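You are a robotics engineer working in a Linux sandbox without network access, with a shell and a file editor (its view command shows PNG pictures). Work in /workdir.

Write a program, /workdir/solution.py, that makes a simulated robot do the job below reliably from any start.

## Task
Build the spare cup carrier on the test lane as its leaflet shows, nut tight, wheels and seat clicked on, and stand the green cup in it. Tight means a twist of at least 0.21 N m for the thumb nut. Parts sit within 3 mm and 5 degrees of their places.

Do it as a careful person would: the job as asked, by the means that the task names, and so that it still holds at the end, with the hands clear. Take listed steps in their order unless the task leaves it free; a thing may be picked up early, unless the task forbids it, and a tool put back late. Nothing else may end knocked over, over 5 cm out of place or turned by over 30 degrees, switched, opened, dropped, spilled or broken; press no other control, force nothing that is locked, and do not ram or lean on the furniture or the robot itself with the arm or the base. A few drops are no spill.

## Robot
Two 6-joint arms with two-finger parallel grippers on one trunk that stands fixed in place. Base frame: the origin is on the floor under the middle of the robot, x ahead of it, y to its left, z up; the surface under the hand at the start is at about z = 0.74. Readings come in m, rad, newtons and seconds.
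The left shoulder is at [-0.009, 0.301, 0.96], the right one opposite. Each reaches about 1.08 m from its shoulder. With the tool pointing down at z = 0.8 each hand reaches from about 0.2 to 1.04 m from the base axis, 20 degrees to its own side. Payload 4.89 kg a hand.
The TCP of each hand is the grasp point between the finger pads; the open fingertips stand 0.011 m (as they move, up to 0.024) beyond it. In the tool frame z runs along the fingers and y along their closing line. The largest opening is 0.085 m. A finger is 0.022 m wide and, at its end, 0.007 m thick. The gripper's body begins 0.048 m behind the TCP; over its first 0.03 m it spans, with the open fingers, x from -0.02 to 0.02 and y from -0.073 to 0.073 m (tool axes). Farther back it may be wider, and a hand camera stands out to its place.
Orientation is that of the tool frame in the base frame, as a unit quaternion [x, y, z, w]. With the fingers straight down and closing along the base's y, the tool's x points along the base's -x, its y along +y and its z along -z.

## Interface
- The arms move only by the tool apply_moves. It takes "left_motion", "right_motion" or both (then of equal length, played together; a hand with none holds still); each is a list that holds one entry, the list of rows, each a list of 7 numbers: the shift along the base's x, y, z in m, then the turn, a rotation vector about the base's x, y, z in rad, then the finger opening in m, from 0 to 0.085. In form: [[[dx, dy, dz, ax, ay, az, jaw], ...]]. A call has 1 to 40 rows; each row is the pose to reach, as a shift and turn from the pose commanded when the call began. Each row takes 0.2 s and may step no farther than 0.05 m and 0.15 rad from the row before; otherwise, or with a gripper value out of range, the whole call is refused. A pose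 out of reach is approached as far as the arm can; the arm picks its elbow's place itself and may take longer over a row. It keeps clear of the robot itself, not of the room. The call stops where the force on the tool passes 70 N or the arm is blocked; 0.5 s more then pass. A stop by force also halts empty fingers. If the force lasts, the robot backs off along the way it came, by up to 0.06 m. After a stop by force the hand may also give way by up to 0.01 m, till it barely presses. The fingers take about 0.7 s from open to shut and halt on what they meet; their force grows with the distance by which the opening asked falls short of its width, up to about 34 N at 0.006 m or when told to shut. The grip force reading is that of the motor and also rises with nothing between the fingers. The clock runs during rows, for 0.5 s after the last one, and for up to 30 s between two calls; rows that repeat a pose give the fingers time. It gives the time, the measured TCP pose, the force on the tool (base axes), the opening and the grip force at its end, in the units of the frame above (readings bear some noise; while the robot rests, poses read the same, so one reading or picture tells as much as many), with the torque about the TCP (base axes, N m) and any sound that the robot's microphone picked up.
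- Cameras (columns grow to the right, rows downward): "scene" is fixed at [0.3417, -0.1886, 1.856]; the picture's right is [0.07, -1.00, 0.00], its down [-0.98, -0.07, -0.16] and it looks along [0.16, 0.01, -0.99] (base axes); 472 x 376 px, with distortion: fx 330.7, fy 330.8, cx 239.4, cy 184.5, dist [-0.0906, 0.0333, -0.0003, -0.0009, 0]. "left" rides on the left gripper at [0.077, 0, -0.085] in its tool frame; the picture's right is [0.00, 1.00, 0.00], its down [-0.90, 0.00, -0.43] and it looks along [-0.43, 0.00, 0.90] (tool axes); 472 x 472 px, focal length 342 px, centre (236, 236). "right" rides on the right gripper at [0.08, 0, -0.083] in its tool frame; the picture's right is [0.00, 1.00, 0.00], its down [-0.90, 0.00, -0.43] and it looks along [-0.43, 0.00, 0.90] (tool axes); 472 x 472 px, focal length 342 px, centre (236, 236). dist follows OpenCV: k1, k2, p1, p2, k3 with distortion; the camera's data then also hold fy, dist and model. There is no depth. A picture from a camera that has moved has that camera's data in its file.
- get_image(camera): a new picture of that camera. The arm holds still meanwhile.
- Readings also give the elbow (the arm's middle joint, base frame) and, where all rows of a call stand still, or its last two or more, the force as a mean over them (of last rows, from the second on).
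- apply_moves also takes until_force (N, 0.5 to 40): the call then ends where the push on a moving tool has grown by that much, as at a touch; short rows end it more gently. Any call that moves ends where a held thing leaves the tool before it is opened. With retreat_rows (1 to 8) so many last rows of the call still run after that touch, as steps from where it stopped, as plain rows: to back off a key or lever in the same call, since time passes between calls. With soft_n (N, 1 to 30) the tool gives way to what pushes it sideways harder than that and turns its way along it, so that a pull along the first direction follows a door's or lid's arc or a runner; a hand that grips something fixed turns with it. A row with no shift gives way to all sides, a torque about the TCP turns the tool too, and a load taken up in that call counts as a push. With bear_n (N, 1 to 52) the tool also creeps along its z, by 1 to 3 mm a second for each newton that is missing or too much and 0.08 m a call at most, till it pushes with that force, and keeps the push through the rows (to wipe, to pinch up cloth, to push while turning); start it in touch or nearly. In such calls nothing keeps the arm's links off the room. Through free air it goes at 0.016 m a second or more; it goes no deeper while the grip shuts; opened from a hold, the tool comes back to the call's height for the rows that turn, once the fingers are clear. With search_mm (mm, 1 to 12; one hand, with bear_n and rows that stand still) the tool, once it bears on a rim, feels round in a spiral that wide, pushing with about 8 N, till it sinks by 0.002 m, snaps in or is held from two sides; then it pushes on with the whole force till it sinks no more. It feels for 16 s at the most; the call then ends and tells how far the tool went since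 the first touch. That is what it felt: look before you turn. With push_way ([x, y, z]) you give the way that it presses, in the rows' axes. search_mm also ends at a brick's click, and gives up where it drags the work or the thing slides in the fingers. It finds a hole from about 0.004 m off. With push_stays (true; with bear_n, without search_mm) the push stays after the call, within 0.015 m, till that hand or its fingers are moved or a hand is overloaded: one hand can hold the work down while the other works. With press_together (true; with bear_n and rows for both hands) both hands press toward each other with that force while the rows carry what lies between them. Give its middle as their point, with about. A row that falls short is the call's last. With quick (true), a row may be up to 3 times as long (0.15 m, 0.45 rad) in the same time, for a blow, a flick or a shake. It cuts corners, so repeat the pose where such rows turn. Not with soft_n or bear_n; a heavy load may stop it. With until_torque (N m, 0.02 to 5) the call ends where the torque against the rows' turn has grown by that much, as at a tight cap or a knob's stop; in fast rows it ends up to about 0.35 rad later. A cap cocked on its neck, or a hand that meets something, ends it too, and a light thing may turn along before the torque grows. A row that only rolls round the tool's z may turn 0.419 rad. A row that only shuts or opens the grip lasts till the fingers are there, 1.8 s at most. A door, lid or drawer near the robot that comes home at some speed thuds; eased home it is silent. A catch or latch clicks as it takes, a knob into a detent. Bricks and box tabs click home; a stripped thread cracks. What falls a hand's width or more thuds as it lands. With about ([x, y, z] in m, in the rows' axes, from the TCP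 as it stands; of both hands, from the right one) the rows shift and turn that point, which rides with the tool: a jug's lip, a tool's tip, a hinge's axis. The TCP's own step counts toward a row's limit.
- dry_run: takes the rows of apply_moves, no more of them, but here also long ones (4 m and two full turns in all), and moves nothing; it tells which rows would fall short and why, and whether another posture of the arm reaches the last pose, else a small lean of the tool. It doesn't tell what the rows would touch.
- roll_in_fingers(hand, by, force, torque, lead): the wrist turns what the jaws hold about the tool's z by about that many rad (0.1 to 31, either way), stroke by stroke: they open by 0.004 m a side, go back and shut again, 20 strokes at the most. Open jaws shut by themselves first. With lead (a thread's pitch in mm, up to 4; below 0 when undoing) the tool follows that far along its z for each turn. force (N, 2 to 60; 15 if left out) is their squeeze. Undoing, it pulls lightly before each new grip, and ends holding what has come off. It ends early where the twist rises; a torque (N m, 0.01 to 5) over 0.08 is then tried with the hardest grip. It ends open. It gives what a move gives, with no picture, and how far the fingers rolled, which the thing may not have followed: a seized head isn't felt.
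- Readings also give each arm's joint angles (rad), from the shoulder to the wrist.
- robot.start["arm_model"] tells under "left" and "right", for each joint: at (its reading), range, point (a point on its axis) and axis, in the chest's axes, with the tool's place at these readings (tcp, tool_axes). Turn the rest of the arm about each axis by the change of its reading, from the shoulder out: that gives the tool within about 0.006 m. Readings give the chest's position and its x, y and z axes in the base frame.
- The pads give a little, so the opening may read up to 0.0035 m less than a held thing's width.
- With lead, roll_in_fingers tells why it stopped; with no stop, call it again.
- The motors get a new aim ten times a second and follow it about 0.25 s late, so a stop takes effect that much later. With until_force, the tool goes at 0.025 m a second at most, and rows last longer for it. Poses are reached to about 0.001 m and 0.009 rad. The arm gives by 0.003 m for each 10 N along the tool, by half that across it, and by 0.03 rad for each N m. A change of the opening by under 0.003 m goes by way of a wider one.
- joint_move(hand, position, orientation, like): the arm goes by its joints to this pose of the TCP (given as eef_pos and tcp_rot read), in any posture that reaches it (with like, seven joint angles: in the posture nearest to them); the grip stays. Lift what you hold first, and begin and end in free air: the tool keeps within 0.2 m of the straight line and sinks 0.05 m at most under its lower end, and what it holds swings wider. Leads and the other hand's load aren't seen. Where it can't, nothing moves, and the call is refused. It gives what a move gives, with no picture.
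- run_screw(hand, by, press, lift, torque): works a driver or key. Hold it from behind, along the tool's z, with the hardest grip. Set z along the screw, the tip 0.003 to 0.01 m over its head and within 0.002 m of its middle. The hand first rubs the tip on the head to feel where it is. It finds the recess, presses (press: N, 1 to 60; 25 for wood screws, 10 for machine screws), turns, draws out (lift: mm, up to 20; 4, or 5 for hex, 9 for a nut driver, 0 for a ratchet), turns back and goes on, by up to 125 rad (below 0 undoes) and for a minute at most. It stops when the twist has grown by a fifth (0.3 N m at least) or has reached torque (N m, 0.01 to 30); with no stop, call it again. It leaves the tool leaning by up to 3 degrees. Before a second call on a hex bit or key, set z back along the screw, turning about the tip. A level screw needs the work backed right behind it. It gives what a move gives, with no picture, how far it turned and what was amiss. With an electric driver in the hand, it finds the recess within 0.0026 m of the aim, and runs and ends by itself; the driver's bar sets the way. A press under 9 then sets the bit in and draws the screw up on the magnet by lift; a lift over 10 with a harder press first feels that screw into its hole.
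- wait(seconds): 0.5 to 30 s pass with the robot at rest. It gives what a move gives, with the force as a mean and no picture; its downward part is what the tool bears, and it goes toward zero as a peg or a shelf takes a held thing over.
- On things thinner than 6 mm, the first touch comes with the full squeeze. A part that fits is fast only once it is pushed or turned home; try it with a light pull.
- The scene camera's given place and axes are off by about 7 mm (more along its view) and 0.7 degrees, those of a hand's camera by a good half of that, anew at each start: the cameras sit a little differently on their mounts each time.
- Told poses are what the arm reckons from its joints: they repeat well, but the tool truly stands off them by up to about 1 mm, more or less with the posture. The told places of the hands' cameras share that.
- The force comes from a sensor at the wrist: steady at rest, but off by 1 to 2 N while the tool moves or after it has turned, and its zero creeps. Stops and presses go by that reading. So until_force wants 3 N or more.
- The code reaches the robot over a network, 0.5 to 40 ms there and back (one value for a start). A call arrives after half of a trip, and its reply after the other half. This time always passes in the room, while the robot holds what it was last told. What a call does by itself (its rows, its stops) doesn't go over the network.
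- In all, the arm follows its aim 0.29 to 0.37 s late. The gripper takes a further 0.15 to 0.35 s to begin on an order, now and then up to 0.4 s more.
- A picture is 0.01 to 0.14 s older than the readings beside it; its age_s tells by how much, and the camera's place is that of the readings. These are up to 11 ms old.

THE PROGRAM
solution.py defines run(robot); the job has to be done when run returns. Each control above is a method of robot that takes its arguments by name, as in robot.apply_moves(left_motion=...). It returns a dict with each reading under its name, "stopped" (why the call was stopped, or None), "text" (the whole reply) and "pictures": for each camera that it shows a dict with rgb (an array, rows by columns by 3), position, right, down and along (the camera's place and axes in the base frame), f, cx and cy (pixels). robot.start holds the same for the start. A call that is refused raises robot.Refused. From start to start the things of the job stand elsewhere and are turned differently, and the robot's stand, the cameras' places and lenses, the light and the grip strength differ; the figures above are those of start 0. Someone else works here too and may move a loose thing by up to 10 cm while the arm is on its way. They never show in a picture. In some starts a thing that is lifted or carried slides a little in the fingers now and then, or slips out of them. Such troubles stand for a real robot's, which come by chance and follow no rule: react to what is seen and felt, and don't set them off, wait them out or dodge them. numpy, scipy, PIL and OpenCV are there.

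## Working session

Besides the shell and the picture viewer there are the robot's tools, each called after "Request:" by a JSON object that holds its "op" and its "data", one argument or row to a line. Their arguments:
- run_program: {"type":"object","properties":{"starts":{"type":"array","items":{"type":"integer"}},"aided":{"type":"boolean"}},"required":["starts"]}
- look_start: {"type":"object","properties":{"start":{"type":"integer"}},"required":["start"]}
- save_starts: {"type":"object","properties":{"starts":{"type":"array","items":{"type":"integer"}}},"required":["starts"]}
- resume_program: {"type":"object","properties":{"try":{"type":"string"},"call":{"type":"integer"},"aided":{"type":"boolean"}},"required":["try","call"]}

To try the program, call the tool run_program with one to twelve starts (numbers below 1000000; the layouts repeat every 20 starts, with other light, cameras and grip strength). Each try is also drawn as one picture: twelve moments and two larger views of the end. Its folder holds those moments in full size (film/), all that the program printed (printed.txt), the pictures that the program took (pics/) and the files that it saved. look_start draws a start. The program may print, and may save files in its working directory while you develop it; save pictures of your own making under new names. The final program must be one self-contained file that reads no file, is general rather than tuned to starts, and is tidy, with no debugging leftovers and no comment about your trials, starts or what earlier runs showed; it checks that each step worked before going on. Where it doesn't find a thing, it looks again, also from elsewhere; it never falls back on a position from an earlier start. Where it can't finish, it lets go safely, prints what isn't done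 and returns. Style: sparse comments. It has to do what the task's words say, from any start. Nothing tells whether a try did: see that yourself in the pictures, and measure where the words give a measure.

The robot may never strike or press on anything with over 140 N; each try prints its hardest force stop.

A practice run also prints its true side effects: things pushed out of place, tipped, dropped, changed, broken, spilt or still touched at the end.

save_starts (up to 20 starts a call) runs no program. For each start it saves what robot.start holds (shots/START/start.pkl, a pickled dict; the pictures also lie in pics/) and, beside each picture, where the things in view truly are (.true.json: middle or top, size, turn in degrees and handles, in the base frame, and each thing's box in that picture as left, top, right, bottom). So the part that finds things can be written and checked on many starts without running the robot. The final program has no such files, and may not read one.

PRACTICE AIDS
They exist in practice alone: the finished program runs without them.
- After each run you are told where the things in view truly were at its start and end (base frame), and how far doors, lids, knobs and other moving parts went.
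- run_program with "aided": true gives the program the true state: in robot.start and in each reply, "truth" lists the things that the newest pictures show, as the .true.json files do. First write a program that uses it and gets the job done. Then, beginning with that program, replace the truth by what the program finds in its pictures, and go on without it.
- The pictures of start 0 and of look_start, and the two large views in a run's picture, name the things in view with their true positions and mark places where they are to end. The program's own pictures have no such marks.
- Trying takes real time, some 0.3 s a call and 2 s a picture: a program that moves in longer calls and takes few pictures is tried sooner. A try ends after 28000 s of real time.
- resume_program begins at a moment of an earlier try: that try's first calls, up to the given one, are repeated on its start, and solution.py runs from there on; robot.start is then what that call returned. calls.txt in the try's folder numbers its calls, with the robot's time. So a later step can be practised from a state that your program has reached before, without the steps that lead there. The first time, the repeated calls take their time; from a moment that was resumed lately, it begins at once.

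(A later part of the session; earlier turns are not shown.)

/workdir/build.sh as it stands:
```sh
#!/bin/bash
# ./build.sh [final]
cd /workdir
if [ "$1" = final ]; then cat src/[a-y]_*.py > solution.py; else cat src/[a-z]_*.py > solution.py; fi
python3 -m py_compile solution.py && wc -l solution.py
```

```bash
cd /workdir && cat src/h_grasps.py src/i_job.py
```

```text
class Grasp:
    """The tool's pose in the frame of the part that it holds; the fingers come and go wider by the two plays."""

    def __init__(self, width, pose, cost, plays=(11, 6), fall=1, axial=False):
        self.width, self.pose, self.cost, self.fall, self.axial = width * MM, pose, cost, fall * MM, axial
        self.wide, self.ajar = (min(self.width + play * MM, OPEN) for play in plays)

    def moved(self, by):
        grasp = copy.copy(self)
        grasp.pose = by * self.pose
        return grasp

    def narrowed(self):
        grasp = copy.copy(self)
        grasp.wide, grasp.cost = self.ajar, self.cost + 1.2
        return grasp


def grasps(width, tip, yaws=(0,), leans=(0, 10, 20, 30, 40, 50, -10, -20, -30), out=0, aside=0, roll=0, cost=0):
    """Grasps from above with the fingertips at a height; out is along the closing line, aside across it (mm)."""
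    found = []
    for yaw, lean, offset in itertools.product(np.radians(yaws), np.radians(leans), {out, -out}):
        R = attitude(yaw, lean, -np.sign(offset) * np.radians(roll))
        low_corner = -np.sign(lean) * R[:, 0]
        shift = min(11 * abs(np.sin(lean)), 8)
        touch = spin(yaw) @ [aside, offset, tip + (11 - shift) * abs(np.sin(lean))]
        pose = Pose((touch - shift * low_corner) * MM - fingertip(width * MM) * R[:, 2], R)
        found.append(Grasp(width, pose, cost + 1.6 * abs(lean) + 0.25 * (lean < 0), (11, 4 if out else 6),
                           fall=max(2.2 - tip, 1), axial=lean == out == aside == 0))
    return found


def pinches(width, points, turns, cost):
    """Grasps for cramped places, with the middle or a corner of the fingertips just past a point of the part."""
    return [Grasp(width, Pose(np.multiply(point, MM) - R @ [aside * MM, 0, fingertip(width * MM) - 4 * MM], R),
                  cost + 0.1 * abs(aside) + 0.05 * norm(np.subtract(point, points[0])), (5, 5))
            for point in points for R in turns for aside in (0, -4, 4, -8, 8)]


def cylinder_grasps(width, deep, shallow):
    found = grasps(width, deep) + grasps(width, shallow, cost=0.25)
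    for side in SIDES:
        found += grasps(width, shallow, leans=(0, 15, -15), aside=5 * side, cost=0.7)
    return found


def righting_grasps(width, tip, radius, yaws=(0,)):
    """Steep grasps, which suit a part both lying on its side and upright."""
    found = []
    for lean in (52, 60, 67, -28, -36):
        overhang = (11 + min(11 * abs(np.sin(np.radians(lean))), 8)) * np.cos(np.radians(lean)) - radius + 1.8
        found += grasps(width, tip, yaws, [lean], aside=np.sign(lean) * max(overhang, 0), cost=0.7 * (lean < 0))
    return found


GRASPS = {
    'clamp': grasps(26, 1.5, (0, 180)) + grasps(75.8, 18, (90, 270), cost=0.5),
    'sled': grasps(16, 9, range(0, 360, 15)),
    'wheel': cylinder_grasps(21.5, 2.2, 4),
    'seal': grasps(13, -1, leans=(0, 5, 10, 20, 28, -5, -10, -20), out=50.3)
    + grasps(13, 0.4, leans=(0, 5, 10, 20, -5, -10), out=50.3, cost=1.2),
    'drum': grasps(25.4, 6.5, range(0, 360, 15), leans=(0, 10, 20, 30, -10, -20)),
    'nut': cylinder_grasps(27.6, 2.2, 3.5),
    'weight': cylinder_grasps(24.9, 3, 8),
    'slug': cylinder_grasps(14, 8, 12),
    'seat': grasps(15.4, 14, out=39.3),
    'cup': grasps(5, 86, out=39.6, roll=7),
}
RIGHTING_GRASPS = {
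    'clamp': righting_grasps(75.8, 14, 7, (90, 270))
    + [grasp.moved(Pose([33 * MM * s, 0, 0])) for grasp in righting_grasps(10, 14, 7, (90, 270)) for s in SIDES],
    'wheel': righting_grasps(21.5, 1.5, 10.8),
    'nut': righting_grasps(27.6, 1.5, 13.5),
    'weight': righting_grasps(24.9, 3, 12.2),
    'slug': righting_grasps(14, 3, 6.9),
    'cup': grasps(70.5, 22, leans=(62, 67, 70)),
}
WALL_GRASPS = grasps(4, 24, range(0, 360, 15), leans=(0, 15, 30), out=58.8)


@functools.lru_cache(None)
def side_grasps(kind):
    """Grasps to lay a part on its side or to move it there."""
    shape, found = SHAPES[kind], list(RIGHTING_GRASPS[kind])
    width, middle, length = found[0].width / MM, shape.middle[2] / MM, (shape.high - shape.low) / MM
    across = [attitude(0, lean) for lean in np.radians(np.arange(0, 360, 15))]
    endwise = [turn([0, np.pi / 2, 0]) @ attitude(yaw * np.pi / 2, lean)
               for yaw in SIDES for lean in np.radians(np.arange(-45, 46, 15))]
    if kind == 'clamp':
        return found + pinches(9.8, [(0, 0, 4.9)], [spin(np.pi / 2) @ R for R in endwise], 1)
    if kind == 'cup':
        return found + pinches(width, [(0, 0, 35)], across, 1)
    rim = [(width / 2 - 4.5) * spin(angle)[0] + middle * UP for angle in np.radians([0, -50, 50, -90, 90])]
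    return (found + [grasp.moved(shape.end_for_end) for grasp in found]
            + pinches(width, [(0, 0, middle + k * (length / 2 - 3.5)) for k in (0, -1, 1)], across, 2)
            + pinches(length, [(0, 0, middle), *rim], endwise, 2.3))


def same_poses(thing, pose):
    """The poses in which a part looks and serves just as in this one."""
    if thing.shape.round and min(pose.tilt, np.pi - pose.tilt) <= TOPPLED:
        return [pose.spun(yaw - pose.yaw) for yaw in np.radians(np.arange(0, 360, 2 if thing.kind == 'seal' else 7.5))]
    if thing.shape.round:
        level = np.arctan2(pose.R[2, 1], pose.R[2, 0])
        return [pose.spun(level + yaw) for yaw in np.radians([0, 180, -18, 18, 162, 198])]
    return [pose, pose.spun(np.pi)]


class Transfer:
    """One way to bring a part from where it is to a goal."""

    def __init__(self, cost, arm, thing, grasp, start, goal):
        self.cost, self.arm, self.thing, self.grasp, self.start, self.goal = cost, arm, thing, grasp, start, goal


def footholds(relief, arm, thing, pose, grasp, jaw):
    """The like poses of a part at which the hand can come down into this grasp, with their cost and the wrist's angle."""
    for same in same_poses(thing, pose):
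        tool = same * grasp.pose
        cost = relief.admits(arm, tool, jaw, thing.has_fallen and pose is thing.pose) if tool.tilt > 1.9 else None
        if cost is not None and relief.lets_pass(arm, [tool.moved(z * UP) for z in (0.04, 0.08)]):
            yield cost + 3 * abs(tool.R[2, 1]) * thing.toppled, arm.joints(tool)[1], same


class Planner(Scout):
    """Chooses how to grip the parts."""

    def hover(self, pose, jaws, load=None, least=20 * MM):
        """The pose raised till the fingers and a load are clear of what is under them."""
        points = np.vstack([hand_points(round(jaw / MM))[0] for jaw in jaws] + ([] if load is None else [load]))
        return pose.moved(np.clip(CLEARANCE - self.relief.above(self.relief.wide, pose(points)), least, 0.15) * UP)

    def transfers(self, arm, thing, start, goal, grasp):
        """The ways to bring a part from start to goal with this grasp."""
        before, after = (self.relief if pose is thing.pose or norm(pose.p - thing.pose.p) > 0.12 else
                         self.relief_of([other for other in self.standing if other is not thing]) for pose in (start, goal))
        starts = list(footholds(before, arm, thing, start, grasp, grasp.wide))
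        ends = starts and list(footholds(after, arm, thing, goal.moved(grasp.fall * UP), grasp, grasp.ajar))
        for cost, twist, same in starts if ends else ():
            extra, place = min(((other + 0.05 * abs(twist - turned) + 0.04 * abs(turned), place)
                                for other, turned, place in ends), key=lambda entry: entry[0])
            yield Transfer(grasp.cost + cost + extra, arm, thing, grasp, same, place.moved(-grasp.fall * UP))

    def ways(self, things, goal, choices, tried):
        """The ways to bring one of the things to the goal, the best first, unlike those tried before."""
        queue, order = [], itertools.count()
        for grasp in sorted(choices, key=lambda grasp: grasp.cost):
            while queue and queue[0][0] <= grasp.cost:
                yield heapq.heappop(queue)[-1]
            for thing, arm in itertools.product(things, self.arms):
                for way in self.transfers(arm, thing, thing.pose, goal, grasp):
                    repeated = sum(max(1 - angle_between(way.start.R @ grasp.pose.R, R), 0) for R in tried)
                    heapq.heappush(queue, (way.cost + 0.15 * (arm is not self.active) + 0.7 * repeated, next(order), way))
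        while queue:
            yield heapq.heappop(queue)[-1]

    def passable(self, way):
        arm, grasp = way.arm, way.grasp
        load = grasp.pose.inv()(way.thing.shape.points)
        fetch = self.hover(way.start * grasp.pose, [grasp.width])
        bring = self.hover(way.goal * grasp.pose, [grasp.width, OPEN], load)
        return (self.route(arm, bring, fetch, hand_outline(grasp.wide, load))
                and self.route(arm, bring, arm.home, hand_outline(OPEN))
                and self.route(arm, fetch, bring, hand_outline(grasp.wide)))

    def plan(self, things, goal, choices, tried=()):
        return next(filter(self.passable, itertools.islice(self.ways(things, goal, choices, tried), 40)), None)

    def free_spots(self, thing):
        """Places on the table where a part can be set down and gripped anew, the best first."""
        reach, relief = thing.shape.reach, self.relief
        disc = np.vstack([circle((0, 0), r, 0)[0] for r in np.arange(4 * MM, reach + 0.032, 0.012)])
        spots = []
        for x, y in itertools.product(np.arange(-0.26, 0.2, 0.03), np.arange(-0.36, 0.36, 0.03)):
            spot = self.lane.pose.p + [x, y, 0]
            inside = cv2.pointPolygonTest(self.field, tuple(map(float, spot[:2] / MM)), True) * MM
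            if inside > 0.5 * reach and relief.above(relief.wide, spot + disc) > -MM:
                spots.append(Pose(spot, spin(self.lane.pose.yaw)))
        return sorted(spots, key=lambda spot: norm(spot.p - thing.pose.p) + 0.8 * norm(spot.p - self.lane.pose.p))

    def links(self, thing, start, goal, choices):
        return any(any(self.transfers(arm, thing, start, goal, grasp)) for grasp in choices for arm in self.arms)

    def plan_onto(self, thing, places, choices, tried):
        choices = sorted(choices + [grasp.narrowed() for grasp in choices if grasp.wide > grasp.ajar],
                         key=lambda grasp: grasp.cost)
        usable = (grasp for grasp in choices
                  if any(any(footholds(self.relief, arm, thing, thing.pose, grasp, grasp.wide)) for arm in self.arms))
        choices = list(itertools.islice(usable, 40))
        return next(filter(None, (self.plan([thing], place, choices, tried) for place in places if choices)), None)

    def plan_shift(self, thing, suits, tried):
        """A way to set a part down upright on a free spot that suits or, where that takes two goes, on its side."""
        spots, righting = self.free_spots(thing), RIGHTING_GRASPS.get(thing.kind, [])
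        choices = GRASPS[thing.kind] + WALL_GRASPS * (thing.kind == 'drum') + righting * (thing.pose.tilt > 0.1)
        if thing.toppled and righting:
            choices = righting + GRASPS[thing.kind] * (thing.pose.tilt < 1.2)
        suited = list(itertools.islice(filter(suits, spots[:80]), 25))
        way = self.plan_onto(thing, suited, choices, tried)
        if way is None and righting and (thing.toppled or thing.askew):
            lying = thing.shape.resting(np.radians(LYING_TILTS[thing.kind][-1]))
            places = (place for spot in spots[:36:3] for heading in np.radians(np.arange(0, 360, 45))
                      if self.links(thing, place := spot.spun(heading) * lying, spot, righting))
            places = itertools.chain(suited[:3] * (not thing.toppled), places)
            way = self.plan_onto(thing, places, side_grasps(thing.kind), tried)
        return way

    def plan_detour(self, thing, goal, choices, tried):
        """For a part that cannot go straight to its goal: a way to regrip it, or to move a neighbour aside."""
        def serves(spot):
            return self.links(thing, spot, goal, choices)

        way = self.plan_shift(thing, serves, tried)
        neighbours = [other for other in self.things if other.kind in GRASPS and not other.fixed and other is not thing
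                      and norm(other.pose.p - thing.pose.p) < 0.2]
        for other in sorted(neighbours, key=lambda other: other.gaps(thing).min()):
            if way is None:
                self.things.remove(other)
                in_the_way = self.plan_shift(thing, serves, tried)
                self.things.append(other)
                way = in_the_way and self.plan_shift(other, lambda spot: norm(spot.p - thing.pose.p) > 0.2, tried)
        return way


class Handler(Planner):
    """Picks parts up and sets them down."""

    def look_from(self, arm, pose):
        self.travel(arm, pose)
        return arm.look()

    def look_down_on(self, arm, thing, hover):
        """A picture from straight above the thing, with the tool turned about as it is at the hover."""
        jaw, top = arm.jaw, np.r_[thing.middle[:2], thing.points[:, 2].max()]
        like = attitude(swing_and_yaw(hover.R)[1], lean=0.31)
        view = self.look_at(arm, top, 0.15 + 0.6 * min(thing.shape.reach, 0.09), like, steer=0.6)
        arm.jaw = jaw
        return view

    def measure(self, thing, views):
        """Corrects a thing's pose; tells how well each picture shows it and how much higher than taken it seems."""
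        shape, pose, others = thing.shape, thing.pose, self.around(thing)
        grid = np.arange(-4, 4.1, 0.5) * MM
        shifts = np.array(list(itertools.product(grid, grid, [0])))
        start = pose.moved(shifts[support(shape, pose, views[:1], others, shifts).argmax()])
        seen = fit(shape, start, views, ASKEW if thing.askew else LEVEL, others, (5, 4, 3, 2, 2, 1.5), prior=pose)[0]
        thing.pose = seen if thing.askew else seen.at_height(pose.p[2])
        return [support(shape, seen, [view], others)[0] for view in views], seen.p[2] - pose.p[2]

    def check_way(self, way):
        """Looks over the stretch along which the part is to be carried."""
        middle, length = (way.start.p + way.goal.p) / 2, norm(way.goal.p - way.start.p)
        views = []
        if length > 0.17:
            with contextlib.suppress(Trouble):
                views.append(self.look_at(way.arm, middle, 0.18 + 0.5 * length))
        self.check_places(views, way.thing)

    def take_hold(self, way):
        """Looks closely at the part and closes the fingers on it."""
        arm, thing, grasp = way.arm, way.thing, way.grasp
        self.check_way(way)
        thing.pose, arm.jaw = way.start, grasp.wide
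        views = []
        for least in (0.27, 0.2):
            hover = self.hover(thing.pose * grasp.pose, [grasp.width])
            views.append(self.look_from(arm, hover) if views else self.look_down_on(arm, thing, hover))
            scores, rise = self.measure(thing, views)
            in_view = views[-1].sees(thing.points, self.around(thing)).mean() > 0.25
            if in_view and scores[-1] < least or abs(rise) > 7 * MM:
                raise Misplaced(thing)
        self.check_places(views, thing)
        tool = thing.pose * grasp.pose
        arm.move(straight(arm.aim, tool.at_height(arm.aim.p[2])))
        if arm.feel(tool, 5, step=4 * MM) and arm.pose.p[2] > tool.p[2] + 2 * MM:
            raise Misplaced(thing, 'or something near it stopped the fingers')
        arm.grip(0)
        if abs(arm.width - grasp.width) > 3.5 * MM:
            width = arm.width
            arm.grip(grasp.wide)
            raise Misplaced(thing, f'was missed; the fingers closed to {width / MM:.0f} mm')
        held = arm.pose.inv() * thing.pose
        arm.take(thing, held.moved([0, grasp.pose.inv().p[1] - held.p[1], 0]))

    def lift(self, arm):
        arm.withdraw(self.hover(arm.aim, [arm.width], arm.load_points, least=CLEARANCE))

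    def check_hold(self, arm):
        """Looks how the part lies in the fingers; it may have slid down or turned between them."""
        view = arm.look()
        arm.check_grip()
        shape, held, axes = arm.load.shape, view.tool * arm.in_hand, spin(swing_and_yaw(view.tool.R)[1])
        grip, large = view.tool([0, 0, fingertip(arm.width) - 5 * MM]), arm.load.kind in LARGE

        def fitted(drops, turns):
            asides = range(-8, 9) if large else [0]
            shifts = np.array(list(itertools.product(asides, np.arange(-2.4, 2.5, 0.8), drops))) * MM @ axes.T
            swung = [Pose(grip, turn(angle * axes[:, 1])) * held.moved(-grip) for angle in np.radians(turns)]
            scores = np.array([support(shape, pose, [view], shifts=shifts) for pose in swung])
            which, shift = np.unravel_index(scores.argmax(), scores.shape)
            loose = [MM if large else 0.15 * MM, 0.7 * MM, 1.5 * MM, 0.02, 0.03 if large else 0.005, 0.02]
            pose = fit(shape, swung[which].moved(shifts[shift]), [view], loose, spans=(4, 3, 2, 2, 1.5), axes=axes)[0]
            return support(shape, pose, [view])[0], pose

        score, pose = fitted(np.arange(-3.5, 1.1, 0.5), [0])
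        other, slid = fitted(np.arange(-13, -3.9, 0.6), range(-12, 13, 4) if large else [0])
        has_slid = other > score + 0.12 and slid.p[2] < held.p[2] - 4 * MM
        arm.in_hand = view.tool.inv() * (slid if has_slid else pose.at_height(held.p[2]))
        return max(score, other)

    def lower(self, arm, goal):
        """Carries the part over the goal, lowers it and tells whether it touched."""
        self.travel(arm, self.hover(goal * arm.in_hand.inv(), [arm.width], arm.load_points))
        self.check_hold(arm)
        tool = goal * arm.in_hand.inv()
        arm.move(straight(arm.aim, tool.at_height(arm.aim.p[2])))
        return arm.feel(tool.moved(-7 * MM * UP), 8)

    def let_go(self, arm, grasp):
        arm.unload()
        arm.grip(min(max(grasp.ajar, arm.width + 4 * MM), OPEN))
        self.clear(arm)

    def clear(self, arm):
        arm.withdraw(self.hover(arm.aim, [arm.width, OPEN], least=0))
        arm.jaw = OPEN

    def set_down(self, arm, grasp, goal):
        thing = arm.load
        if not self.lower(arm, goal):
            arm.feel(arm.aim.moved(-15 * MM * UP), 6)
        arm.check_grip()
        if arm.load_above(goal) > 12 * MM:
            raise Trouble(f'the {thing.kind} did not come down on the table')
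        self.let_go(arm, grasp)
        thing.pose, thing.askew = goal, False

    def shift(self, way):
        self.take_hold(way)
        self.lift(way.arm)
        self.set_down(way.arm, way.grasp, way.goal)

    def put_back(self, way):
        """Frees the hand of a part that it still holds, at the spot that the part came from or at another."""
        arm, thing = way.arm, way.thing
        for spot in [way.start][thing.askew:] + self.free_spots(thing)[:16:4]:
            places = [same for same in same_poses(thing, spot)
                      if self.relief.admits(arm, same * arm.in_hand.inv(), way.grasp.ajar) is not None]
            if places and arm.holds:
                try:
                    self.lift(arm)
                    return self.set_down(arm, way.grasp, min(places, key=lambda p: angle_between(p.R, way.start.R)))
                except Trouble as trouble:
                    print(trouble)
```

```bash
cd /workdir && cat src/j_build.py src/y_run.py src/z_debug.py
```

```text
class Step:
    """A part and its place in the frame of the thing that takes it; slack is how high it may seem when in (mm)."""

    def __init__(self, kind, holder, at, slack, clicks=False):
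        self.kind, self.holder, self.clicks = kind, holder, clicks
        self.at, self.slack = np.array(at) * MM, slack * MM

    def place(self, holder):
        return Pose(holder.pose.p + spin(holder.pose.yaw) @ self.at, spin(holder.pose.yaw))

    def has_dropped_in(self, thing, goal):
        """Whether a part that left the fingers lies just where it belongs and needs nothing more."""
        aligned = thing.shape.round or abs(wrap(thing.pose.yaw - goal.yaw, np.pi)) < 0.05
        there = norm(thing.pose.p - goal.p) < 2.5 * MM and thing.pose.tilt < 0.06 and aligned
        return there and not self.clicks and self.kind != 'nut'


STEPS = [
    Step('clamp', 'lane', (0, 0, 14.4), 3.4),
    Step('sled', 'clamp', (0, 0, 10.1), 6),
    *[Step('wheel', 'sled', (x, y, 6.9), 5, clicks=True) for x, y in CORNERS],
    Step('seal', 'sled', (0, 0, 6.3), 8),
    Step('drum', 'sled', (0, 0, 11.6), 6),
    Step('nut', 'sled', (0, 0, 29.5), 3),
    *[Step('weight', 'clamp', (33 * s, 0, 25.9), 6) for s in SIDES],
    *[Step('slug', 'drum', (0, 38 * s, 4.2), 3.4) for s in SIDES],
    Step('seat', 'drum', (0, 0, 32.7), 3.4, clicks=True),
    Step('cup', 'seat', (0, 0, 10.2), 7),
]
THREAD_LENGTH, THREAD_PITCH = 7 * MM, 1.25
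NUT_TORQUES = (0.3, 0.3, 0.3, 0.27, 0.25, 0.235)  # N m, less each time that the fingers may have slipped first


class Builder(Handler):
    """Puts the carrier together."""

    def part(self, kind):
        return next(thing for thing in self.things if thing.kind == kind)

    def inspect(self, arm, thing, hover):
        views = [self.look_down_on(arm, thing, hover), self.look_from(arm, hover)]
        scores, rise = self.measure(thing, views)
        return max(scores) > 0.3, rise

    def insert(self, step, arm, goal):
        """Lowers the part into its place, feeling round for it and pushing it home where that is needed."""
        snaps = arm.snaps

        def is_in(slack):
            return arm.snaps > snaps if step.clicks else abs(arm.load_above(goal)) < slack

        for reach in (4, 6):
            self.lower(arm, goal)
            if arm.holds and not is_in(0) and arm.load_above(goal) > 0.65 * step.slack:
                arm.press(12, search_mm=reach)
            for force in (20, 32) if step.clicks else ():
                if arm.holds and not is_in(0) and abs(arm.load_above(goal)) < step.slack:
                    arm.press(force)
            if is_in(step.slack):
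                arm.load.askew = False
                return
            arm.check_grip()
            if step.kind in ('wheel', 'nut') and arm.load.has_fallen and arm.load_above(goal) < step.slack:
                raise UpsideDown(f'the {step.kind} does not take hold, so it will be turned over')
            self.lift(arm)
        raise Trouble(f'the {step.kind} does not go into its place')

    def tighten(self, arm, goal, torques):
        """Runs the held nut down its thread; tells whether it got tight and how far above its place it ended."""
        nut, in_hand = arm.load, arm.in_hand
        arm.unload()
        for torque in torques:
            arm.screw(25, THREAD_PITCH, torque=torque)
            nut.pose = arm.pose * in_hand
            if arm.stopped or nut.pose.p[2] < goal.p[2] - 3 * MM:
                break
        tight, high = 'torque asked for' in arm.stopped, nut.pose.p[2] - goal.p[2]
        nut.pose = goal.moved(max(high, 0) * UP)
        self.clear(arm)
        return tight, high

    def screw_down(self, step, way, goal, hover):
        arm, nut = way.arm, way.thing
        for attempt in range(3):
            tight, high = self.tighten(arm, goal, NUT_TORQUES[2 * attempt:])
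            if tight and high < step.slack:
                return
            nut.pose = goal.moved(THREAD_LENGTH / 2 * UP)
            seen, rise = self.inspect(arm, nut, hover.moved(0.01 * UP))
            if not seen and not tight:
                raise Misplaced(nut, 'is not on its thread')
            if attempt < 2:
                self.take_hold(Transfer(0, arm, nut, way.grasp, nut.pose.moved(seen * rise * UP), goal))
                if tight:
                    arm.screw(-2 * np.pi, THREAD_PITCH)
        raise Failure('the nut does not get tight in its place')

    def sits(self, step, arm, thing, goal, hover):
        for raised in (0.02, 0.05):
            thing.pose = goal
            seen, rise = self.inspect(arm, thing, hover.moved(raised * UP))
            if seen and abs(rise) < step.slack and norm(thing.pose.p - goal.p) < 3.5 * MM:
                return True
        return False

    def straighten(self, arm, hover):
        """Turns the carrier back in line with the lane, as the nut drags it round within its play."""
        sled, drum = self.part('sled'), self.part('drum')
        seen, _ = self.inspect(arm, sled, hover.moved(0.03 * UP))
        skew = wrap(sled.pose.yaw - self.lane.pose.yaw, np.pi)
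        way = seen and abs(skew) > np.radians(1.2) and self.plan([drum], drum.pose, WALL_GRASPS)
        if way:
            arm = way.arm
            try:
                self.take_hold(way)
                arm.move([Pose(drum.pose.p, spin(-skew * k)) * arm.aim.moved(-drum.pose.p) for k in (0.3, 0.6, 1)])
            except Trouble as trouble:
                print(trouble)
            if arm.load:
                self.let_go(arm, way.grasp)
            self.clear(arm)

    def put_in(self, step, way):
        arm, thing, grasp, holder = way.arm, way.thing, way.grasp, self.part(step.holder)
        self.engage(arm)
        arm.jaw = OPEN
        hover = self.hover(way.goal * grasp.pose, [grasp.width, OPEN], grasp.pose.inv()(thing.shape.points))
        yaw = way.goal.yaw - holder.pose.yaw
        if not self.inspect(arm, holder, hover)[0]:
            raise Trouble(f'the {holder.kind} is not seen in its place')
        goal = step.place(holder).spun(yaw)
        self.take_hold(way)
        self.lift(arm)
        if step.kind == 'nut':
            self.insert(step, arm, goal.moved(THREAD_LENGTH * UP))
            self.screw_down(step, way, goal, hover)
        else:
            self.insert(step, arm, goal)
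            self.let_go(arm, grasp)
            thing.pose = goal
            if not step.clicks and not self.sits(step, arm, thing, goal, hover):
                raise Misplaced(thing, 'is not seen in its place')
        thing.fixed = True
        if step.kind == 'nut':
            self.straighten(arm, hover)

    def recover(self, way, trouble):
        """Frees the hand after a trouble and finds the part again if it is lost."""
        arm, thing = way.arm, way.thing
        lost = trouble.thing if isinstance(trouble, Misplaced) else None
        if arm.holds:
            self.put_back(way)
        if arm.holds:
            raise Failure(f'the {thing.kind} cannot be set down')
        if arm.load:
            arm.unload()
            lost, thing.has_fallen = thing, True
        elif isinstance(trouble, UpsideDown):
            thing.pose = thing.pose * thing.shape.end_for_end
        if self.active is arm:
            self.clear(arm)
        if lost:
            self.find_again(lost)

    def choose(self, spare, goal, tried):
        """The next transfer and what to do with it; a part that lies astray comes first, as it may be in the way."""
        kind = spare[0].kind
        choices = [grasp for grasp in GRASPS[kind] if grasp.axial or kind != 'nut']
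        astray = [thing for thing in spare if thing.toppled or thing.askew]
        for group in (astray, [thing for thing in spare if thing not in astray]):
            if way := self.plan([thing for thing in group if not thing.toppled], goal, choices, tried):
                return way, True
            for thing in group:
                if way := self.plan_detour(thing, goal, choices, tried):
                    return way, False
        return None, False

    def install(self, step):
        tried, doubted = [], False
        for _ in range(20):
            spare = [thing for thing in self.things if thing.kind == step.kind and not thing.fixed]
            goal = step.place(self.part(step.holder))
            for thing in spare:
                if step.has_dropped_in(thing, goal):
                    thing.fixed, thing.askew, thing.pose = True, False, Pose([*thing.pose.p[:2], goal.p[2]], goal.R)
                    return
            way, to_goal = self.choose(spare, goal, tried)
            if way is None:
                if doubted:
                    raise Failure(f'there is no way to grip the {step.kind}')
                doubted = True
                for thing in spare:
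                    self.find_again(thing)
                continue
            try:
                if to_goal:
                    self.put_in(step, way)
                else:
                    self.shift(way)
            except Trouble as trouble:
                print(trouble)
                tried.append(way.start.R @ way.grasp.pose.R)
                self.recover(way, trouble)
            if way.thing.fixed:
                return
        raise Failure(f'the {step.kind} could not be put in its place')

    def build(self, steps):
        """Does the steps in their order and strikes each off the list once it is done."""
        self.survey()
        self.find_parts()
        while steps:
            self.install(steps[0])
            steps.pop(0)

    def retire(self):
        """Sets down what a hand still holds and takes the hand out of the way."""
        arm = self.active
        if arm and arm.holds:
            arm.feel(arm.aim.moved(-0.25 * UP), 5, step=5 * MM)
            arm.unload()
            arm.grip(min(arm.width + 6 * MM, OPEN))
        if arm:
            self.clear(arm)
            self.park(arm)


def run(robot):
    builder, steps = Builder(robot), list(STEPS)
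    for phase in (lambda: builder.build(steps), builder.retire):
        try:
            phase()
        except (Trouble, Failure, robot.Refused) as problem:
            print('stopped:', problem)
    print('not done: ' + ', '.join(step.kind for step in steps) if steps else 'the carrier is built and the cup stands in it')


import pickle, time, traceback
np.set_printoptions(precision=2, suppress=True, linewidth=170)
LOG = []
STATE = {}
def log(*a):
    P = STATE.get('P'); LOG.append(f"[{P.n} p{len(VIEWS) - 1} {P.t:.0f}s] " + ' '.join(str(x) for x in a))
class Proxy:
    def __init__(s, robot):
        s.r, s.n, s.start, s.Refused = robot, 0, robot.start, robot.Refused
        s.t = 0; s.last = robot.start; s.known = []
    def __getattr__(s, name):
        def call(**kw):
            r = getattr(s.r, name)(**kw); s.n += 1; s.t = r.get('t', s.t); s.last = r
            if r.get('stopped') and 'as much as was asked' not in r['stopped'] and 'it sank' not in r['stopped']: log('   !!', name, r['stopped'])
            for l in r['text'].split('\n'):
                if l.startswith('heard'): log('   !!', l)
            if name == 'roll_in_fingers': log('   roll', r.get('fingers rolled'), r[kw['hand'] + '_eef_pos'][2], r['stopped'])
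            return r
        return call
VIEWS = []; RECS = []
_init = View.__init__
def init(s, picture, arm):
    _init(s, picture, arm); s.n = len(VIEWS); s.truth = arm.robot.last.get('truth') if arm.robot.n else None
    VIEWS.append((arm.robot.n, arm.side, s.jaw, s.truth))
    B = STATE.get('B')
    for t in s.truth or []:
        kind = NAMES.get(t['name']); c = np.array(t['centre'])
        if not kind or not B or B.views: continue
        mid = UP * t['size'][2] / 2
        bel = [(arm.pose * arm.in_hand if arm.load is th else th.pose, th) for th in B.things if th.kind == kind and all(a.load is not th for a in B.arms if a is not arm)]
        if not bel: e = (kind, 'unknown', tuple(c), t['tilt'])
        else:
            p, th = min(bel, key=lambda b: norm(b[0](mid) - c)); d = c - p(mid)
            if norm(d) < (5 if th.fixed else 3.5) * MM and abs(min(t['tilt'], 180 - t['tilt']) - np.degrees(min(p.tilt, np.pi - p.tilt))) < 3.5: continue
            e = (kind, 'held' if arm.load is th else '', tuple(c), t['tilt'])
        if e not in SEEN: SEEN.add(e); log('   TRUTH', e[0], e[1], c * 1000, 'tilt', t['tilt'], 'off', (d / MM).round(1) if bel else '', 'in tool', (d @ arm.pose.R / MM).round(1) if e[1] == 'held' else (arm.pose.p * 1000).round())
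SEEN = set()
NAMES = {'belt clamp':'clamp','carrier sled':'sled','drum seal':'seal','carrier drum':'drum','ballast weight':'weight','sensor slug':'slug','test cup':'cup','guide wheel':'wheel','thumb nut':'nut','cup seat':'seat'}
View.__init__ = init
def dpose(a, b, R=np.eye(3)): return f"d {(a.p - b.p) @ R / MM} rot {np.degrees(turn_of(a.R @ b.R.T) @ R)}"
def raw(pose): return pose.p, pose.R
def wrapm(cls, name):
    def deco(f):
        orig = getattr(cls, name)
        setattr(cls, name, lambda *a, **k: f(orig, *a, **k))
    return deco
def rec(tag, B, thing, views, pose):
    RECS.append((tag, thing.kind, [v.n for v in views], raw(pose), [(t.kind, raw(t.pose)) for t in B.standing if t is not thing]))
@wrapm(Builder, 'measure')
def _(orig, B, thing, views, *a, **k):
    before = thing.pose; r = orig(B, thing, views, *a, **k)
    log('  measure', thing.kind, np.array(r[0]), f'rise {r[1] / MM:.1f}', dpose(thing.pose, before), 'lane', B.lane.pose.inv()(thing.pose.p) / MM, '' if thing.shape.round else f'{np.degrees(wrap(thing.pose.yaw - B.lane.pose.yaw, np.pi)):.1f}')
    rec('measure', B, thing, views, thing.pose); return r
def cand(B, r, thing): return f"{thing.kind} {r:.2f} {(thing.middle * 1000).round()} tilt {np.degrees(thing.pose.tilt):.0f} {'askew' * bool(thing.askew)} {'room' * bool(B.has_room(thing))}"
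@wrapm(Builder, 'candidates')
def _(orig, B, *a):
    r = orig(B, *a)
    if not B.views and r: log('    candidates', '; '.join(cand(B, *c) for c in r[:4]))
    return r
@wrapm(Builder, 'find_again')
def _(orig, B, thing):
    log('FIND', thing.kind, (thing.middle * 1000).round()); t0 = time.process_time(); orig(B, thing); t = [t for t in B.things if t.kind == thing.kind][-1]
    log('FOUND', t.kind, (t.middle * 1000).round(), f'tilt {np.degrees(t.pose.tilt):.0f}', f'cpu {time.process_time() - t0:.0f}')
@wrapm(Builder, 'check_hold')
def _(orig, B, arm):
    th = arm.load; before = arm.in_hand
    try: r = orig(B, arm)
    finally: RECS.append(('hold', th.kind, [len(VIEWS) - 1], raw(arm.pose * arm.in_hand), [(th.kind, raw(arm.pose * before))]))
    log('  hold', th.kind, f'{r:.2f}', dpose(arm.in_hand, before), f'w {arm.width / MM:.1f}/{arm.held_width / MM:.1f}', true_off(arm)); return r
@wrapm(Builder, 'lower')
def _(orig, B, arm, goal):
    STATE['goal'] = goal
    r = orig(B, arm, goal); log(f'  lower gap {arm.load_above(goal) / MM:.1f}', 'touch' if arm.stopped else 'free', true_off(arm)); return r
@wrapm(Builder, 'take_hold')
def _(orig, B, way):
    log('pick', way.thing.kind, way.arm.side, f'lean {180 - np.degrees((way.start * way.grasp.pose).tilt):.0f} cost {way.cost:.2f}', (way.thing.pose.p * 1000).round())
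    return orig(B, way)
@wrapm(Builder, 'shift')
def _(orig, B, way):
    log('SHIFT', way.thing.kind, (way.goal.p * 1000).round(), f'tilt {np.degrees(way.start.tilt):.0f} -> {np.degrees(way.goal.tilt):.0f}'); return orig(B, way)
@wrapm(Builder, 'lift')
def _(orig, B, arm):
    orig(B, arm)
    if STATE.get('after_lift'): STATE['after_lift'](B, arm)
@wrapm(Builder, 'travel')
def _(orig, B, arm, goal):
    rng = STATE.get('rng')
    if not (arm.load and rng and STATE['k'] not in STATE.setdefault('dropped', set()) and norm(goal.p - arm.aim.p) > 0.06): return orig(B, arm, goal)
    STATE['dropped'].add(STATE['k'])
    poses = B.relief.low_way(arm, arm.aim, goal)
    if not poses or rng.random() > STATE['chance'].get(arm.load.kind, 0): return orig(B, arm, goal)
    arm.move(poses[:max(2, int(len(poses) * rng.uniform(0.35, 1)))])
    big = arm.load.kind in ('sled', 'drum', 'seat')
    for _ in range(30):
        way, angle = spin(rng.uniform(0, 7))[0], rng.uniform(0, 0.3 if big else 0.9)
        up = arm.aim.moved(UP * (0.012 + angle * arm.load.shape.size)); to = up.moved([0, 0, 0], angle * way)
        if B.relief.lets_pass(arm, straight(up, to)) and min(B.relief.above(B.relief.roomy, p(np.vstack([hand_outline(OPEN, arm.load_points), hand_points(85)[1]]))) for p in straight(up, to)) > 0.004: break
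    else: to = up
    arm.move(straight(arm.aim, up) + straight(up, to)); log('DROP', arm.load.kind, (arm.pose(arm.in_hand.p) * 1000).round(), f'{np.degrees(angle):.0f}')
    shake = spin(rng.uniform(0, 7))[0] * 0.012; arm.jaw = min(arm.width + 0.03, OPEN)
    arm.play([to.moved(shake * k) for k in (1, -1, 1, -1, 0)] + [to] * 2); arm.jaw = arm.width; arm.holds = False
    raise Trouble('synthetic drop')
def enc(x):
    if isinstance(x, Pose): return ('#pose', x.p, x.R)
    if isinstance(x, Thing): return ('#thing', id(x), {k: enc(v) for k, v in vars(x).items() if k != 'shape'})
    if isinstance(x, Arm): return ('#arm', id(x), {k: enc(v) for k, v in vars(x).items() if k != 'robot'})
    if isinstance(x, (list, tuple)): return ('#list', type(x), [enc(v) for v in x])
    return x
def dec(x, robot, memo):
    if not isinstance(x, tuple): return x
    if x[0] == '#pose': return Pose(x[1], x[2])
    if x[0] == '#list': return x[1](dec(v, robot, memo) for v in x[2])
    if x[1] not in memo:
        o = memo[x[1]] = object.__new__(Thing if x[0] == '#thing' else Arm)
        vars(o).update({k: dec(v, robot, memo) for k, v in x[2].items()})
        if x[0] == '#thing': o.shape = SHAPES[o.kind]; o.has_fallen = getattr(o, 'has_fallen', False)
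        else: o.robot = robot
    return memo[x[1]]
@wrapm(Builder, 'install')
def _(orig, B, step):
    k = STATE['k'] = STEPS.index(step); log('STEP', step.kind)
    if k >= STATE.get('until', 99): raise SystemExit
    pickle.dump((k, STATE['P'].n, {a: enc(v) for a, v in vars(B).items() if a not in ('robot', 'reliefs', 'views')}), open(f'state{k}.pkl', 'wb'))
    return orig(B, step)
def true_off(arm):
    th = arm.load; T = [t for t in arm.robot.last.get('truth') or [] if th and NAMES.get(t['name']) == th.kind]
    if not T: return ''
    p = (arm.pose * arm.in_hand)(UP * T[0]['size'][2] / 2); t = min(T, key=lambda t: norm(t['centre'] - p))
    return f"true {((t['centre'] - p) @ arm.pose.R / MM).round(1)} tilt {t['tilt']}"
@wrapm(Arm, 'press')
def _(orig, arm, *a, **k):
    p, t = arm.pose, arm.robot.t; orig(arm, *a, **k)
    log('  PRESS', *a, *k.values(), 'd', (arm.pose.p - p.p) @ p.R / MM, f"gap {arm.load_above(STATE['goal']) / MM:.1f} {arm.robot.t - t:.0f}s", true_off(arm), 'F', np.array(arm.robot.last[arm.side + '_ft_force']))
@wrapm(Arm, 'play')
def _(orig, arm, poses, **k):
    r = orig(arm, poses, **k)
    if r and not k and len(poses) > 1 and norm(arm.pose.p - poses[-1].p) > 2 * MM:
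        log('   short', len(poses), dpose(arm.pose, poses[-1]), (poses[-1].p * 1000).round())
    return r
_print = print
def print(*a): log('PRINT', *a); _print(*a)
_run = run
_build = Builder.build
def build(B, steps):
    STATE['B'] = B
    if 'state' not in STATE: return _build(B, steps)
    k, STATE['P'].n, state = STATE['state']; memo = {}
    vars(B).update({a: dec(v, B.robot, memo) for a, v in state.items()}); del steps[:k]
    while steps: B.install(steps[0]); steps.pop(0)
Builder.build = build
def run(robot):
    P = STATE['P'] = Proxy(robot); t0 = time.process_time()
    try:
        exec(open('/workdir/debug_cfg.py').read(), globals())
        if robot.start['t']:
            STATE['state'] = pickle.load(open(STATE['resume'], 'rb'))
            def blank(B, robot): B.robot, B.reliefs, B.views = robot, {}, []
            Builder.__init__ = blank
        _run(P)
    except SystemExit: pass
    except Exception: log(traceback.format_exc()); _print(traceback.format_exc().split('\n')[-2])
    B = STATE.get('B')
    if B is None: return
    _print('calls', P.n, 'sim', round(P.t), 'cpu', round(time.process_time() - t0), 'MB', __import__('resource').getrusage(0).ru_maxrss // 1024)
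    open('log.txt', 'w').write('\n'.join(LOG) + '\n')
    pickle.dump(dict(views=VIEWS, recs=RECS, arms={a.side: (a.mount.p, a.mount.R, a.mount_error.p, a.mount_error.R, a.offset) for a in B.arms}, lane=(B.lane.pose.p, B.lane.pose.R)), open('meta.pkl', 'wb'))
```

```bash
cd /workdir && ./build.sh && cat t35.py st.py dev.py s.sh ed.py && ls runs | tail -8 && grep -n "DROP\|FIND\|candidates\|FOUND\|TRUTH drum\|PRINT" runs/027_start43/log.txt | cut -c1-260 | tail -40
```

```text
2078 solution.py
# t35.py run:state:kind:views[:half]  -- offline stray search
from dev import *
src=open('/workdir/src/z_debug.py').read()
exec(src[src.index('def enc'):src.index("@wrapm(Builder, 'install')")])
def load(run,k):
    k,n,state=pickle.load(open(f'/workdir/runs/{run}/state{k}.pkl','rb')); memo={}
    B=object.__new__(Builder); B.robot=None; B.reliefs={}; B.views=[]
    vars(B).update({a:dec(v,None,memo) for a,v in state.items()}); return B
def case(a,show=False):
    run,k,kind,ns,*h=a.split(':'); B=load(run,int(k)); R=Run('runs/'+run); vs=[R.view(int(n)) for n in ns.split(',')]
    T=[t for v in vs for t in v.truth or [] if NAMES.get(t['name'])==kind]
    loose=[t for t in B.things if t.kind==kind and not t.fixed]
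    lost=max(loose,key=lambda th:min([norm(th.middle-t['centre']) for t in T],default=0)) if len(h)<2 else loose[int(h[1])]
    B.things.remove(lost); B.headroom=lost.shape.high
    T=[t for t in T if all(norm(o.middle-t['centre'])>0.01 for o in B.things if o.kind==kind)]
    for v in vs: v.discount([t.body for t in B.standing],B.leaflet.points)
    v=vs[0]; ray=v.pose.R@[0,-0.12,0.993]; spot=v.pose.p+ray*(TABLE-v.pose.p[2])/ray[2]
    half=float(h[0]) if h else 0.2
    if half<0.2 and T: spot=np.array(T[0]['centre'])
    t0=time.process_time(); r=B.candidates(LARGE if kind in LARGE else SMALL,vs,spot,half,True)
    out=f"{a} cpu {time.process_time()-t0:.0f} truth {[((np.array(t['centre'])*1000).round().tolist(),t['tilt']) for t in T[:1]]}"
    for sc,t in r[:6]: out+=f"\n   {sc:.2f} {(t.middle*1000).round()} tilt {np.degrees(t.pose.tilt):.0f} {'askew'*t.askew} {'room'*bool(B.has_room(t))}"
    if show: sheet([draw(v,[r[0][1].body]) for v in vs],len(vs))
    return out
if __name__=='__main__':
    cv2.setNumThreads(1)
    if len(sys.argv)==2: print(case(sys.argv[1],True))
    else:
      with multiprocessing.Pool(2) as p:
        for l in p.imap(case,sys.argv[1:]): print(l,flush=True)
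import pickle, numpy as np
from solution import *
import solution as S
def load(run,k):
    k,n,state=pickle.load(open(f'/workdir/runs/{run}/state{k}.pkl','rb')); memo={}
    B=object.__new__(Builder); B.robot=None; B.reliefs={}; B.views=[]
    vars(B).update({a:dec(v,None,memo) for a,v in state.items()}); return B,n
from builtins import print
import glob,json,pickle,sys,time
for f in sorted(glob.glob('/workdir/src/[a-y]_*.py')): exec(compile(open(f).read(),f,'exec'))
from PIL import Image
np.set_printoptions(precision=4,suppress=True,linewidth=170)
class FakeArm:
    offset=np.zeros(3)
    def rebase(s,o): s.offset=o
    def __init__(s,start,side,err=None):
        p=start['pictures'][side]
        tool=Pose(start[side+'_eef_pos'],Rotation.from_quat(start[side+'_tcp_rot']).as_matrix())
        s.mount=tool.inv()*Pose(p['position'],Rotation.from_matrix(np.array([p['right'],p['down'],p['along']]).T).as_matrix())
        s.mount_error=Pose([0,0,0]) if err is None else Pose(np.array(err[:3])*MM,turn(np.array(err[3:])*MM)); s.calibrated=err is not None; s.width=0.085
def pic(path):
    p=json.load(open(path.replace('.png','.json'))); p['rgb']=np.array(Image.open(path).convert('RGB')); return p
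def shot(i): return pickle.load(open(f'/workdir/shots/{i%20}/start.pkl','rb'))
def truth(i): return json.load(open(f'/workdir/shots/{i%20}/pics/000_scene.true.json'))['things']
def draw(v,items=(),gamma=0.6,k=1,crop=None,N=472,mask=True):
    im=(255*(v.rgb/255.)**gamma).astype('uint8')
    if mask:
        e=(cv2.dilate(v.free,np.ones((3,3),'uint8'))!=v.free); im[e]=(0,255,255)
    A=np.array([[k,0,0],[0,k,0]],float)
    if crop is not None:
        uv=v.pixels(crop[1](np.vstack([p for p,_ in crop[0].rims]))).clip(0,472)
        m=(uv.max(0)+uv.min(0))/2; hs=(uv.max(0)-uv.min(0)).max()/2+14; k=N/2/hs
        A=np.array([[k,0,N/2-k*m[0]],[0,k,N/2-k*m[1]]])
    else: N=int(472*k)
    im=cv2.warpAffine(im,A,(N,N),flags=cv2.INTER_CUBIC)
    for j,(sh,ps) in enumerate(items):
        _,uv,_=v.edges(sh,ps)
        for u in uv@A[:,:2].T+A[:,2]: cv2.circle(im,tuple((u*16).astype(int).tolist()),13,[(255,0,0),(0,255,0),(255,255,0)][j%3 if crop is not None else 0],-1,cv2.LINE_AA,4)
    return im
def sheet(ims,cols,out='/workdir/m1.png',labels=None):
    ims=[np.ascontiguousarray(i) for i in ims]
    if labels:
        for i,l in zip(ims,labels): cv2.putText(i,str(l),(3,13),0,0.45,(255,255,0),1,cv2.LINE_AA)
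    ims=ims+[ims[0]*0]*(-len(ims)%cols)
    Image.fromarray(np.vstack([np.hstack(ims[i:i+cols]) for i in range(0,len(ims),cols)])).save(out)
NAMES={'belt clamp':'clamp','carrier sled':'sled','drum seal':'seal','carrier drum':'drum','ballast weight':'weight','sensor slug':'slug','test cup':'cup','guide wheel':'wheel','thumb nut':'nut','cup seat':'seat'}
def load_run(d,upto=10**9,pick=None):
    m=pickle.load(open(d+'/meta.pkl','rb')); arms={}
    for side,(p,R,ep,eR,*o) in m['arms'].items():
        a=FakeArm.__new__(FakeArm); a.mount=Pose(p,R); a.mount_error=Pose(ep,eR); a.calibrated=True; a.side=side; a.load=None; a.offset=o[0] if o else np.zeros(3); arms[side]=a
    vs=[]
    files=[f for f in sorted(glob.glob(d+'/pics/*.png'),key=lambda f:(int(f.split('/')[-1].split('_')[0]),f)) if 'scene' not in f]
    for n,((_,side,w,tr),f) in enumerate(zip(m['views'],files)):
        if n>upto or (pick is not None and n not in pick): continue
        arms[side].width=w; v=View(pic(f),arms[side]); v.n=n; v.truth=tr; vs.append(v)
    return vs,Pose(*m['lane']),m
def true_pose(t): return Pose([*t['centre'][:2],TABLE+0.01*(t['name']=='drum seal')],spin(np.radians(t['yaw'])))

def rebench(d,upto=10**9):
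    vs,lane,m=load_run(d,upto); B=Builder.__new__(Builder) if 'Builder' in globals() else Scout.__new__(Scout); B.floor=TABLE+.11; B.reliefs={}; B.active=None; B.views=vs; B.left,B.right=B.arms=(vs[0].arm,vs[1].arm)
    B.lane=Thing('lane',lane); B.lane.fixed=True; B.things=[B.lane]; B.walls=[]; B.leaflet=None
    return B,m
def recal(B):
    for a in B.arms: a.calibrated=False; a.mount_error=Pose([0,0,0]); a.offset=np.zeros(3)
    for a in B.arms: B.adjust(a,[v for v in B.views[2:] if v.arm is a][:8])
class Run:
    def __init__(s,d):
        s.d=d; s.m=m=pickle.load(open(d+'/meta.pkl','rb')); s.arms={}; s.cache={}
        for side,(p,R,ep,eR,o) in m['arms'].items():
            a=FakeArm.__new__(FakeArm); a.mount=Pose(p,R); a.mount_error=Pose(ep,eR); a.calibrated=True; a.side=side; a.offset=o; a.load=None; s.arms[side]=a
        s.files=[f for f in sorted(glob.glob(d+'/pics/*.png'),key=lambda f:(int(f.split('/')[-1].split('_')[0]),f)) if 'scene' not in f]
        s.lane=Pose(*m['lane'])
        s.recs=[(tag,kind,ns,Pose(*p),[(k,Pose(*q)) for k,q in oth]) for tag,kind,ns,p,oth in m['recs']]
    def view(s,n):
        if n not in s.cache:
            if len(s.cache)>12: s.cache.clear()
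            _,side,w,tr=s.m['views'][n]; s.arms[side].width=w; v=s.cache[n]=View(pic(s.files[n]),s.arms[side]); v.n=n; v.truth=tr
        return s.cache[n]
def near(kind,pose,oth): return [(SHAPES[k],q) for k,q in oth if k!='rest' and norm(q.p-pose.p)<SHAPES[k].reach+SHAPES[kind].reach+0.08]
_vi=View.__init__
def _vinit(s,p,a): _vi(s,p,a); s.rgb=np.asarray(p['rgb'])[...,:3]
View.__init__=_vinit
#!/bin/bash
python3 sum.py "$@" | sed 's/; the commanded pose is now the measured one//; s/apply_moves stopped in//' | grep -v "did not get through" | grep -v " short " | cut -c1-${W:-165}
def sub(p,*pairs):
    s=open(p).read()
    for a,b in pairs:
        assert s.count(a)==1,(p,a,s.count(a)); s=s.replace(a,b)
    open(p,'w').write(s)
026_start35
026_start36
027_start40
027_start41
027_start42
027_start43
027_start44
027_start45
16:[94 p39 209s] DROP sled [618.  16. 817.] 13
17:[95 p39 211s] PRINT synthetic drop
18:[96 p39 212s] FIND sled [622.  20. 837.]
20:[100 p41 217s]     candidates sled 0.60 [623.  35. 778.] tilt 19 askew room; sled 0.23 [630.  32. 791.] tilt 22 askew room; sled 0.17 [620.  37. 790.] tilt 16 askew room; sled 0.15 [621.  30. 798.] tilt 14 askew room
21:[108 p44 263s]     candidates sled 0.62 [623.  35. 777.] tilt 19 askew room; sled 0.22 [619.  36. 785.] tilt 15 askew ; sled 0.12 [615.  21. 786.] tilt 7 askew room
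22:[108 p44 263s] FOUND sled [623.  35. 777.] tilt 19 cpu 119
70:[234 p81 495s] DROP seal [710. -61. 856.] 48
71:[235 p81 497s] PRINT synthetic drop
72:[236 p81 499s] FIND seal [710. -63. 857.]
74:[240 p83 506s]     candidates seal 0.66 [794.  39. 750.] tilt 11 askew room; seal 0.47 [795.  39. 743.] tilt 0  room; seal 0.42 [791.  38. 761.] tilt 16 askew room; seal 0.41 [796.  40. 752.] tilt 0  room
75:[248 p86 528s]     candidates seal 0.71 [795.  38. 751.] tilt 10 askew room; seal 0.53 [796.  39. 752.] tilt 0  room; seal 0.39 [796.  37. 743.] tilt 0  room; seal 0.31 [797.  42. 758.] tilt 14 askew room
76:[248 p86 528s] FOUND seal [795.  38. 751.] tilt 10 cpu 10
89:[292 p99 604s] DROP drum [704. -61. 834.] 8
90:[293 p99 606s] PRINT synthetic drop
91:[294 p99 608s] FIND drum [703. -64. 854.]
92:[296 p100 609s]    TRUTH drum unknown [686.  10. 774.] tilt 15 off  in tool [ 684. -100.  917.]
93:[298 p101 613s]     candidates drum 0.51 [686.  10. 774.] tilt 15 askew room; drum 0.23 [688.  10. 780.] tilt 24 askew room; drum 0.20 [686.  15. 759.] tilt 0  room
94:[304 p104 629s]     candidates drum 0.33 [688.  12. 777.] tilt 18 askew room; drum 0.27 [688.  11. 777.] tilt 21 askew room; drum 0.23 [686.  15. 759.] tilt 0  room; drum 0.18 [684.  15. 787.] tilt 33 askew 
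95:[309 p106 647s]     candidates drum 0.60 [685.  12. 773.] tilt 15 askew room; drum 0.23 [690.  14. 759.] tilt 0  room
96:[319 p110 674s]     candidates drum 0.43 [687.  11. 774.] tilt 17 askew room; drum 0.29 [687.  14. 759.] tilt 0  room; drum 0.27 [685.  12. 783.] tilt 31 askew room; drum 0.16 [686.  19. 777.] tilt 15 askew room
97:[323 p112 686s]     candidates drum 0.34 [688.  15. 787.] tilt 30 askew ; drum 0.31 [689.  15. 773.] tilt 15 askew room; drum 0.31 [685.  18. 792.] tilt 43 askew ; drum 0.26 [687.  13. 759.] tilt 0  room
98:[331 p115 707s]     candidates drum 0.35 [688.  12. 775.] tilt 15 askew room; drum 0.24 [686.  14. 759.] tilt 0  room; drum 0.22 [684.  15. 787.] tilt 34 askew ; drum 0.19 [688.  14. 784.] tilt 28 askew 
99:[386 p139 858s]     candidates drum 0.26 [686.   8. 777.] tilt 19 askew room
100:[392 p142 874s]     candidates drum 0.36 [684.  12. 776.] tilt 19 askew room; drum 0.25 [690.  12. 759.] tilt 0  room; drum 0.24 [684.  14. 778.] tilt 21 askew room
101:[398 p144 893s]     candidates drum 0.32 [689.  11. 777.] tilt 20 askew room; drum 0.30 [688.  13. 778.] tilt 18 askew room
102:[406 p148 920s]     candidates drum 0.23 [677.  15. 779.] tilt 15 askew room; drum 0.14 [688.  16. 783.] tilt 30 askew room
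103:[419 p154 970s]     candidates drum 0.23 [683.  21. 761.] tilt 1 askew room; drum 0.22 [684.  21. 759.] tilt 0  room; drum 0.21 [690.   7. 772.] tilt 12 askew room; drum 0.20 [693.  28. 771.] tilt 13 askew room
104:[505 p190 1270s] PRINT stopped: not found: drum
105:[507 p190 1279s] PRINT not done: drum, nut, weight, weight, slug, slug, seat, cup
```

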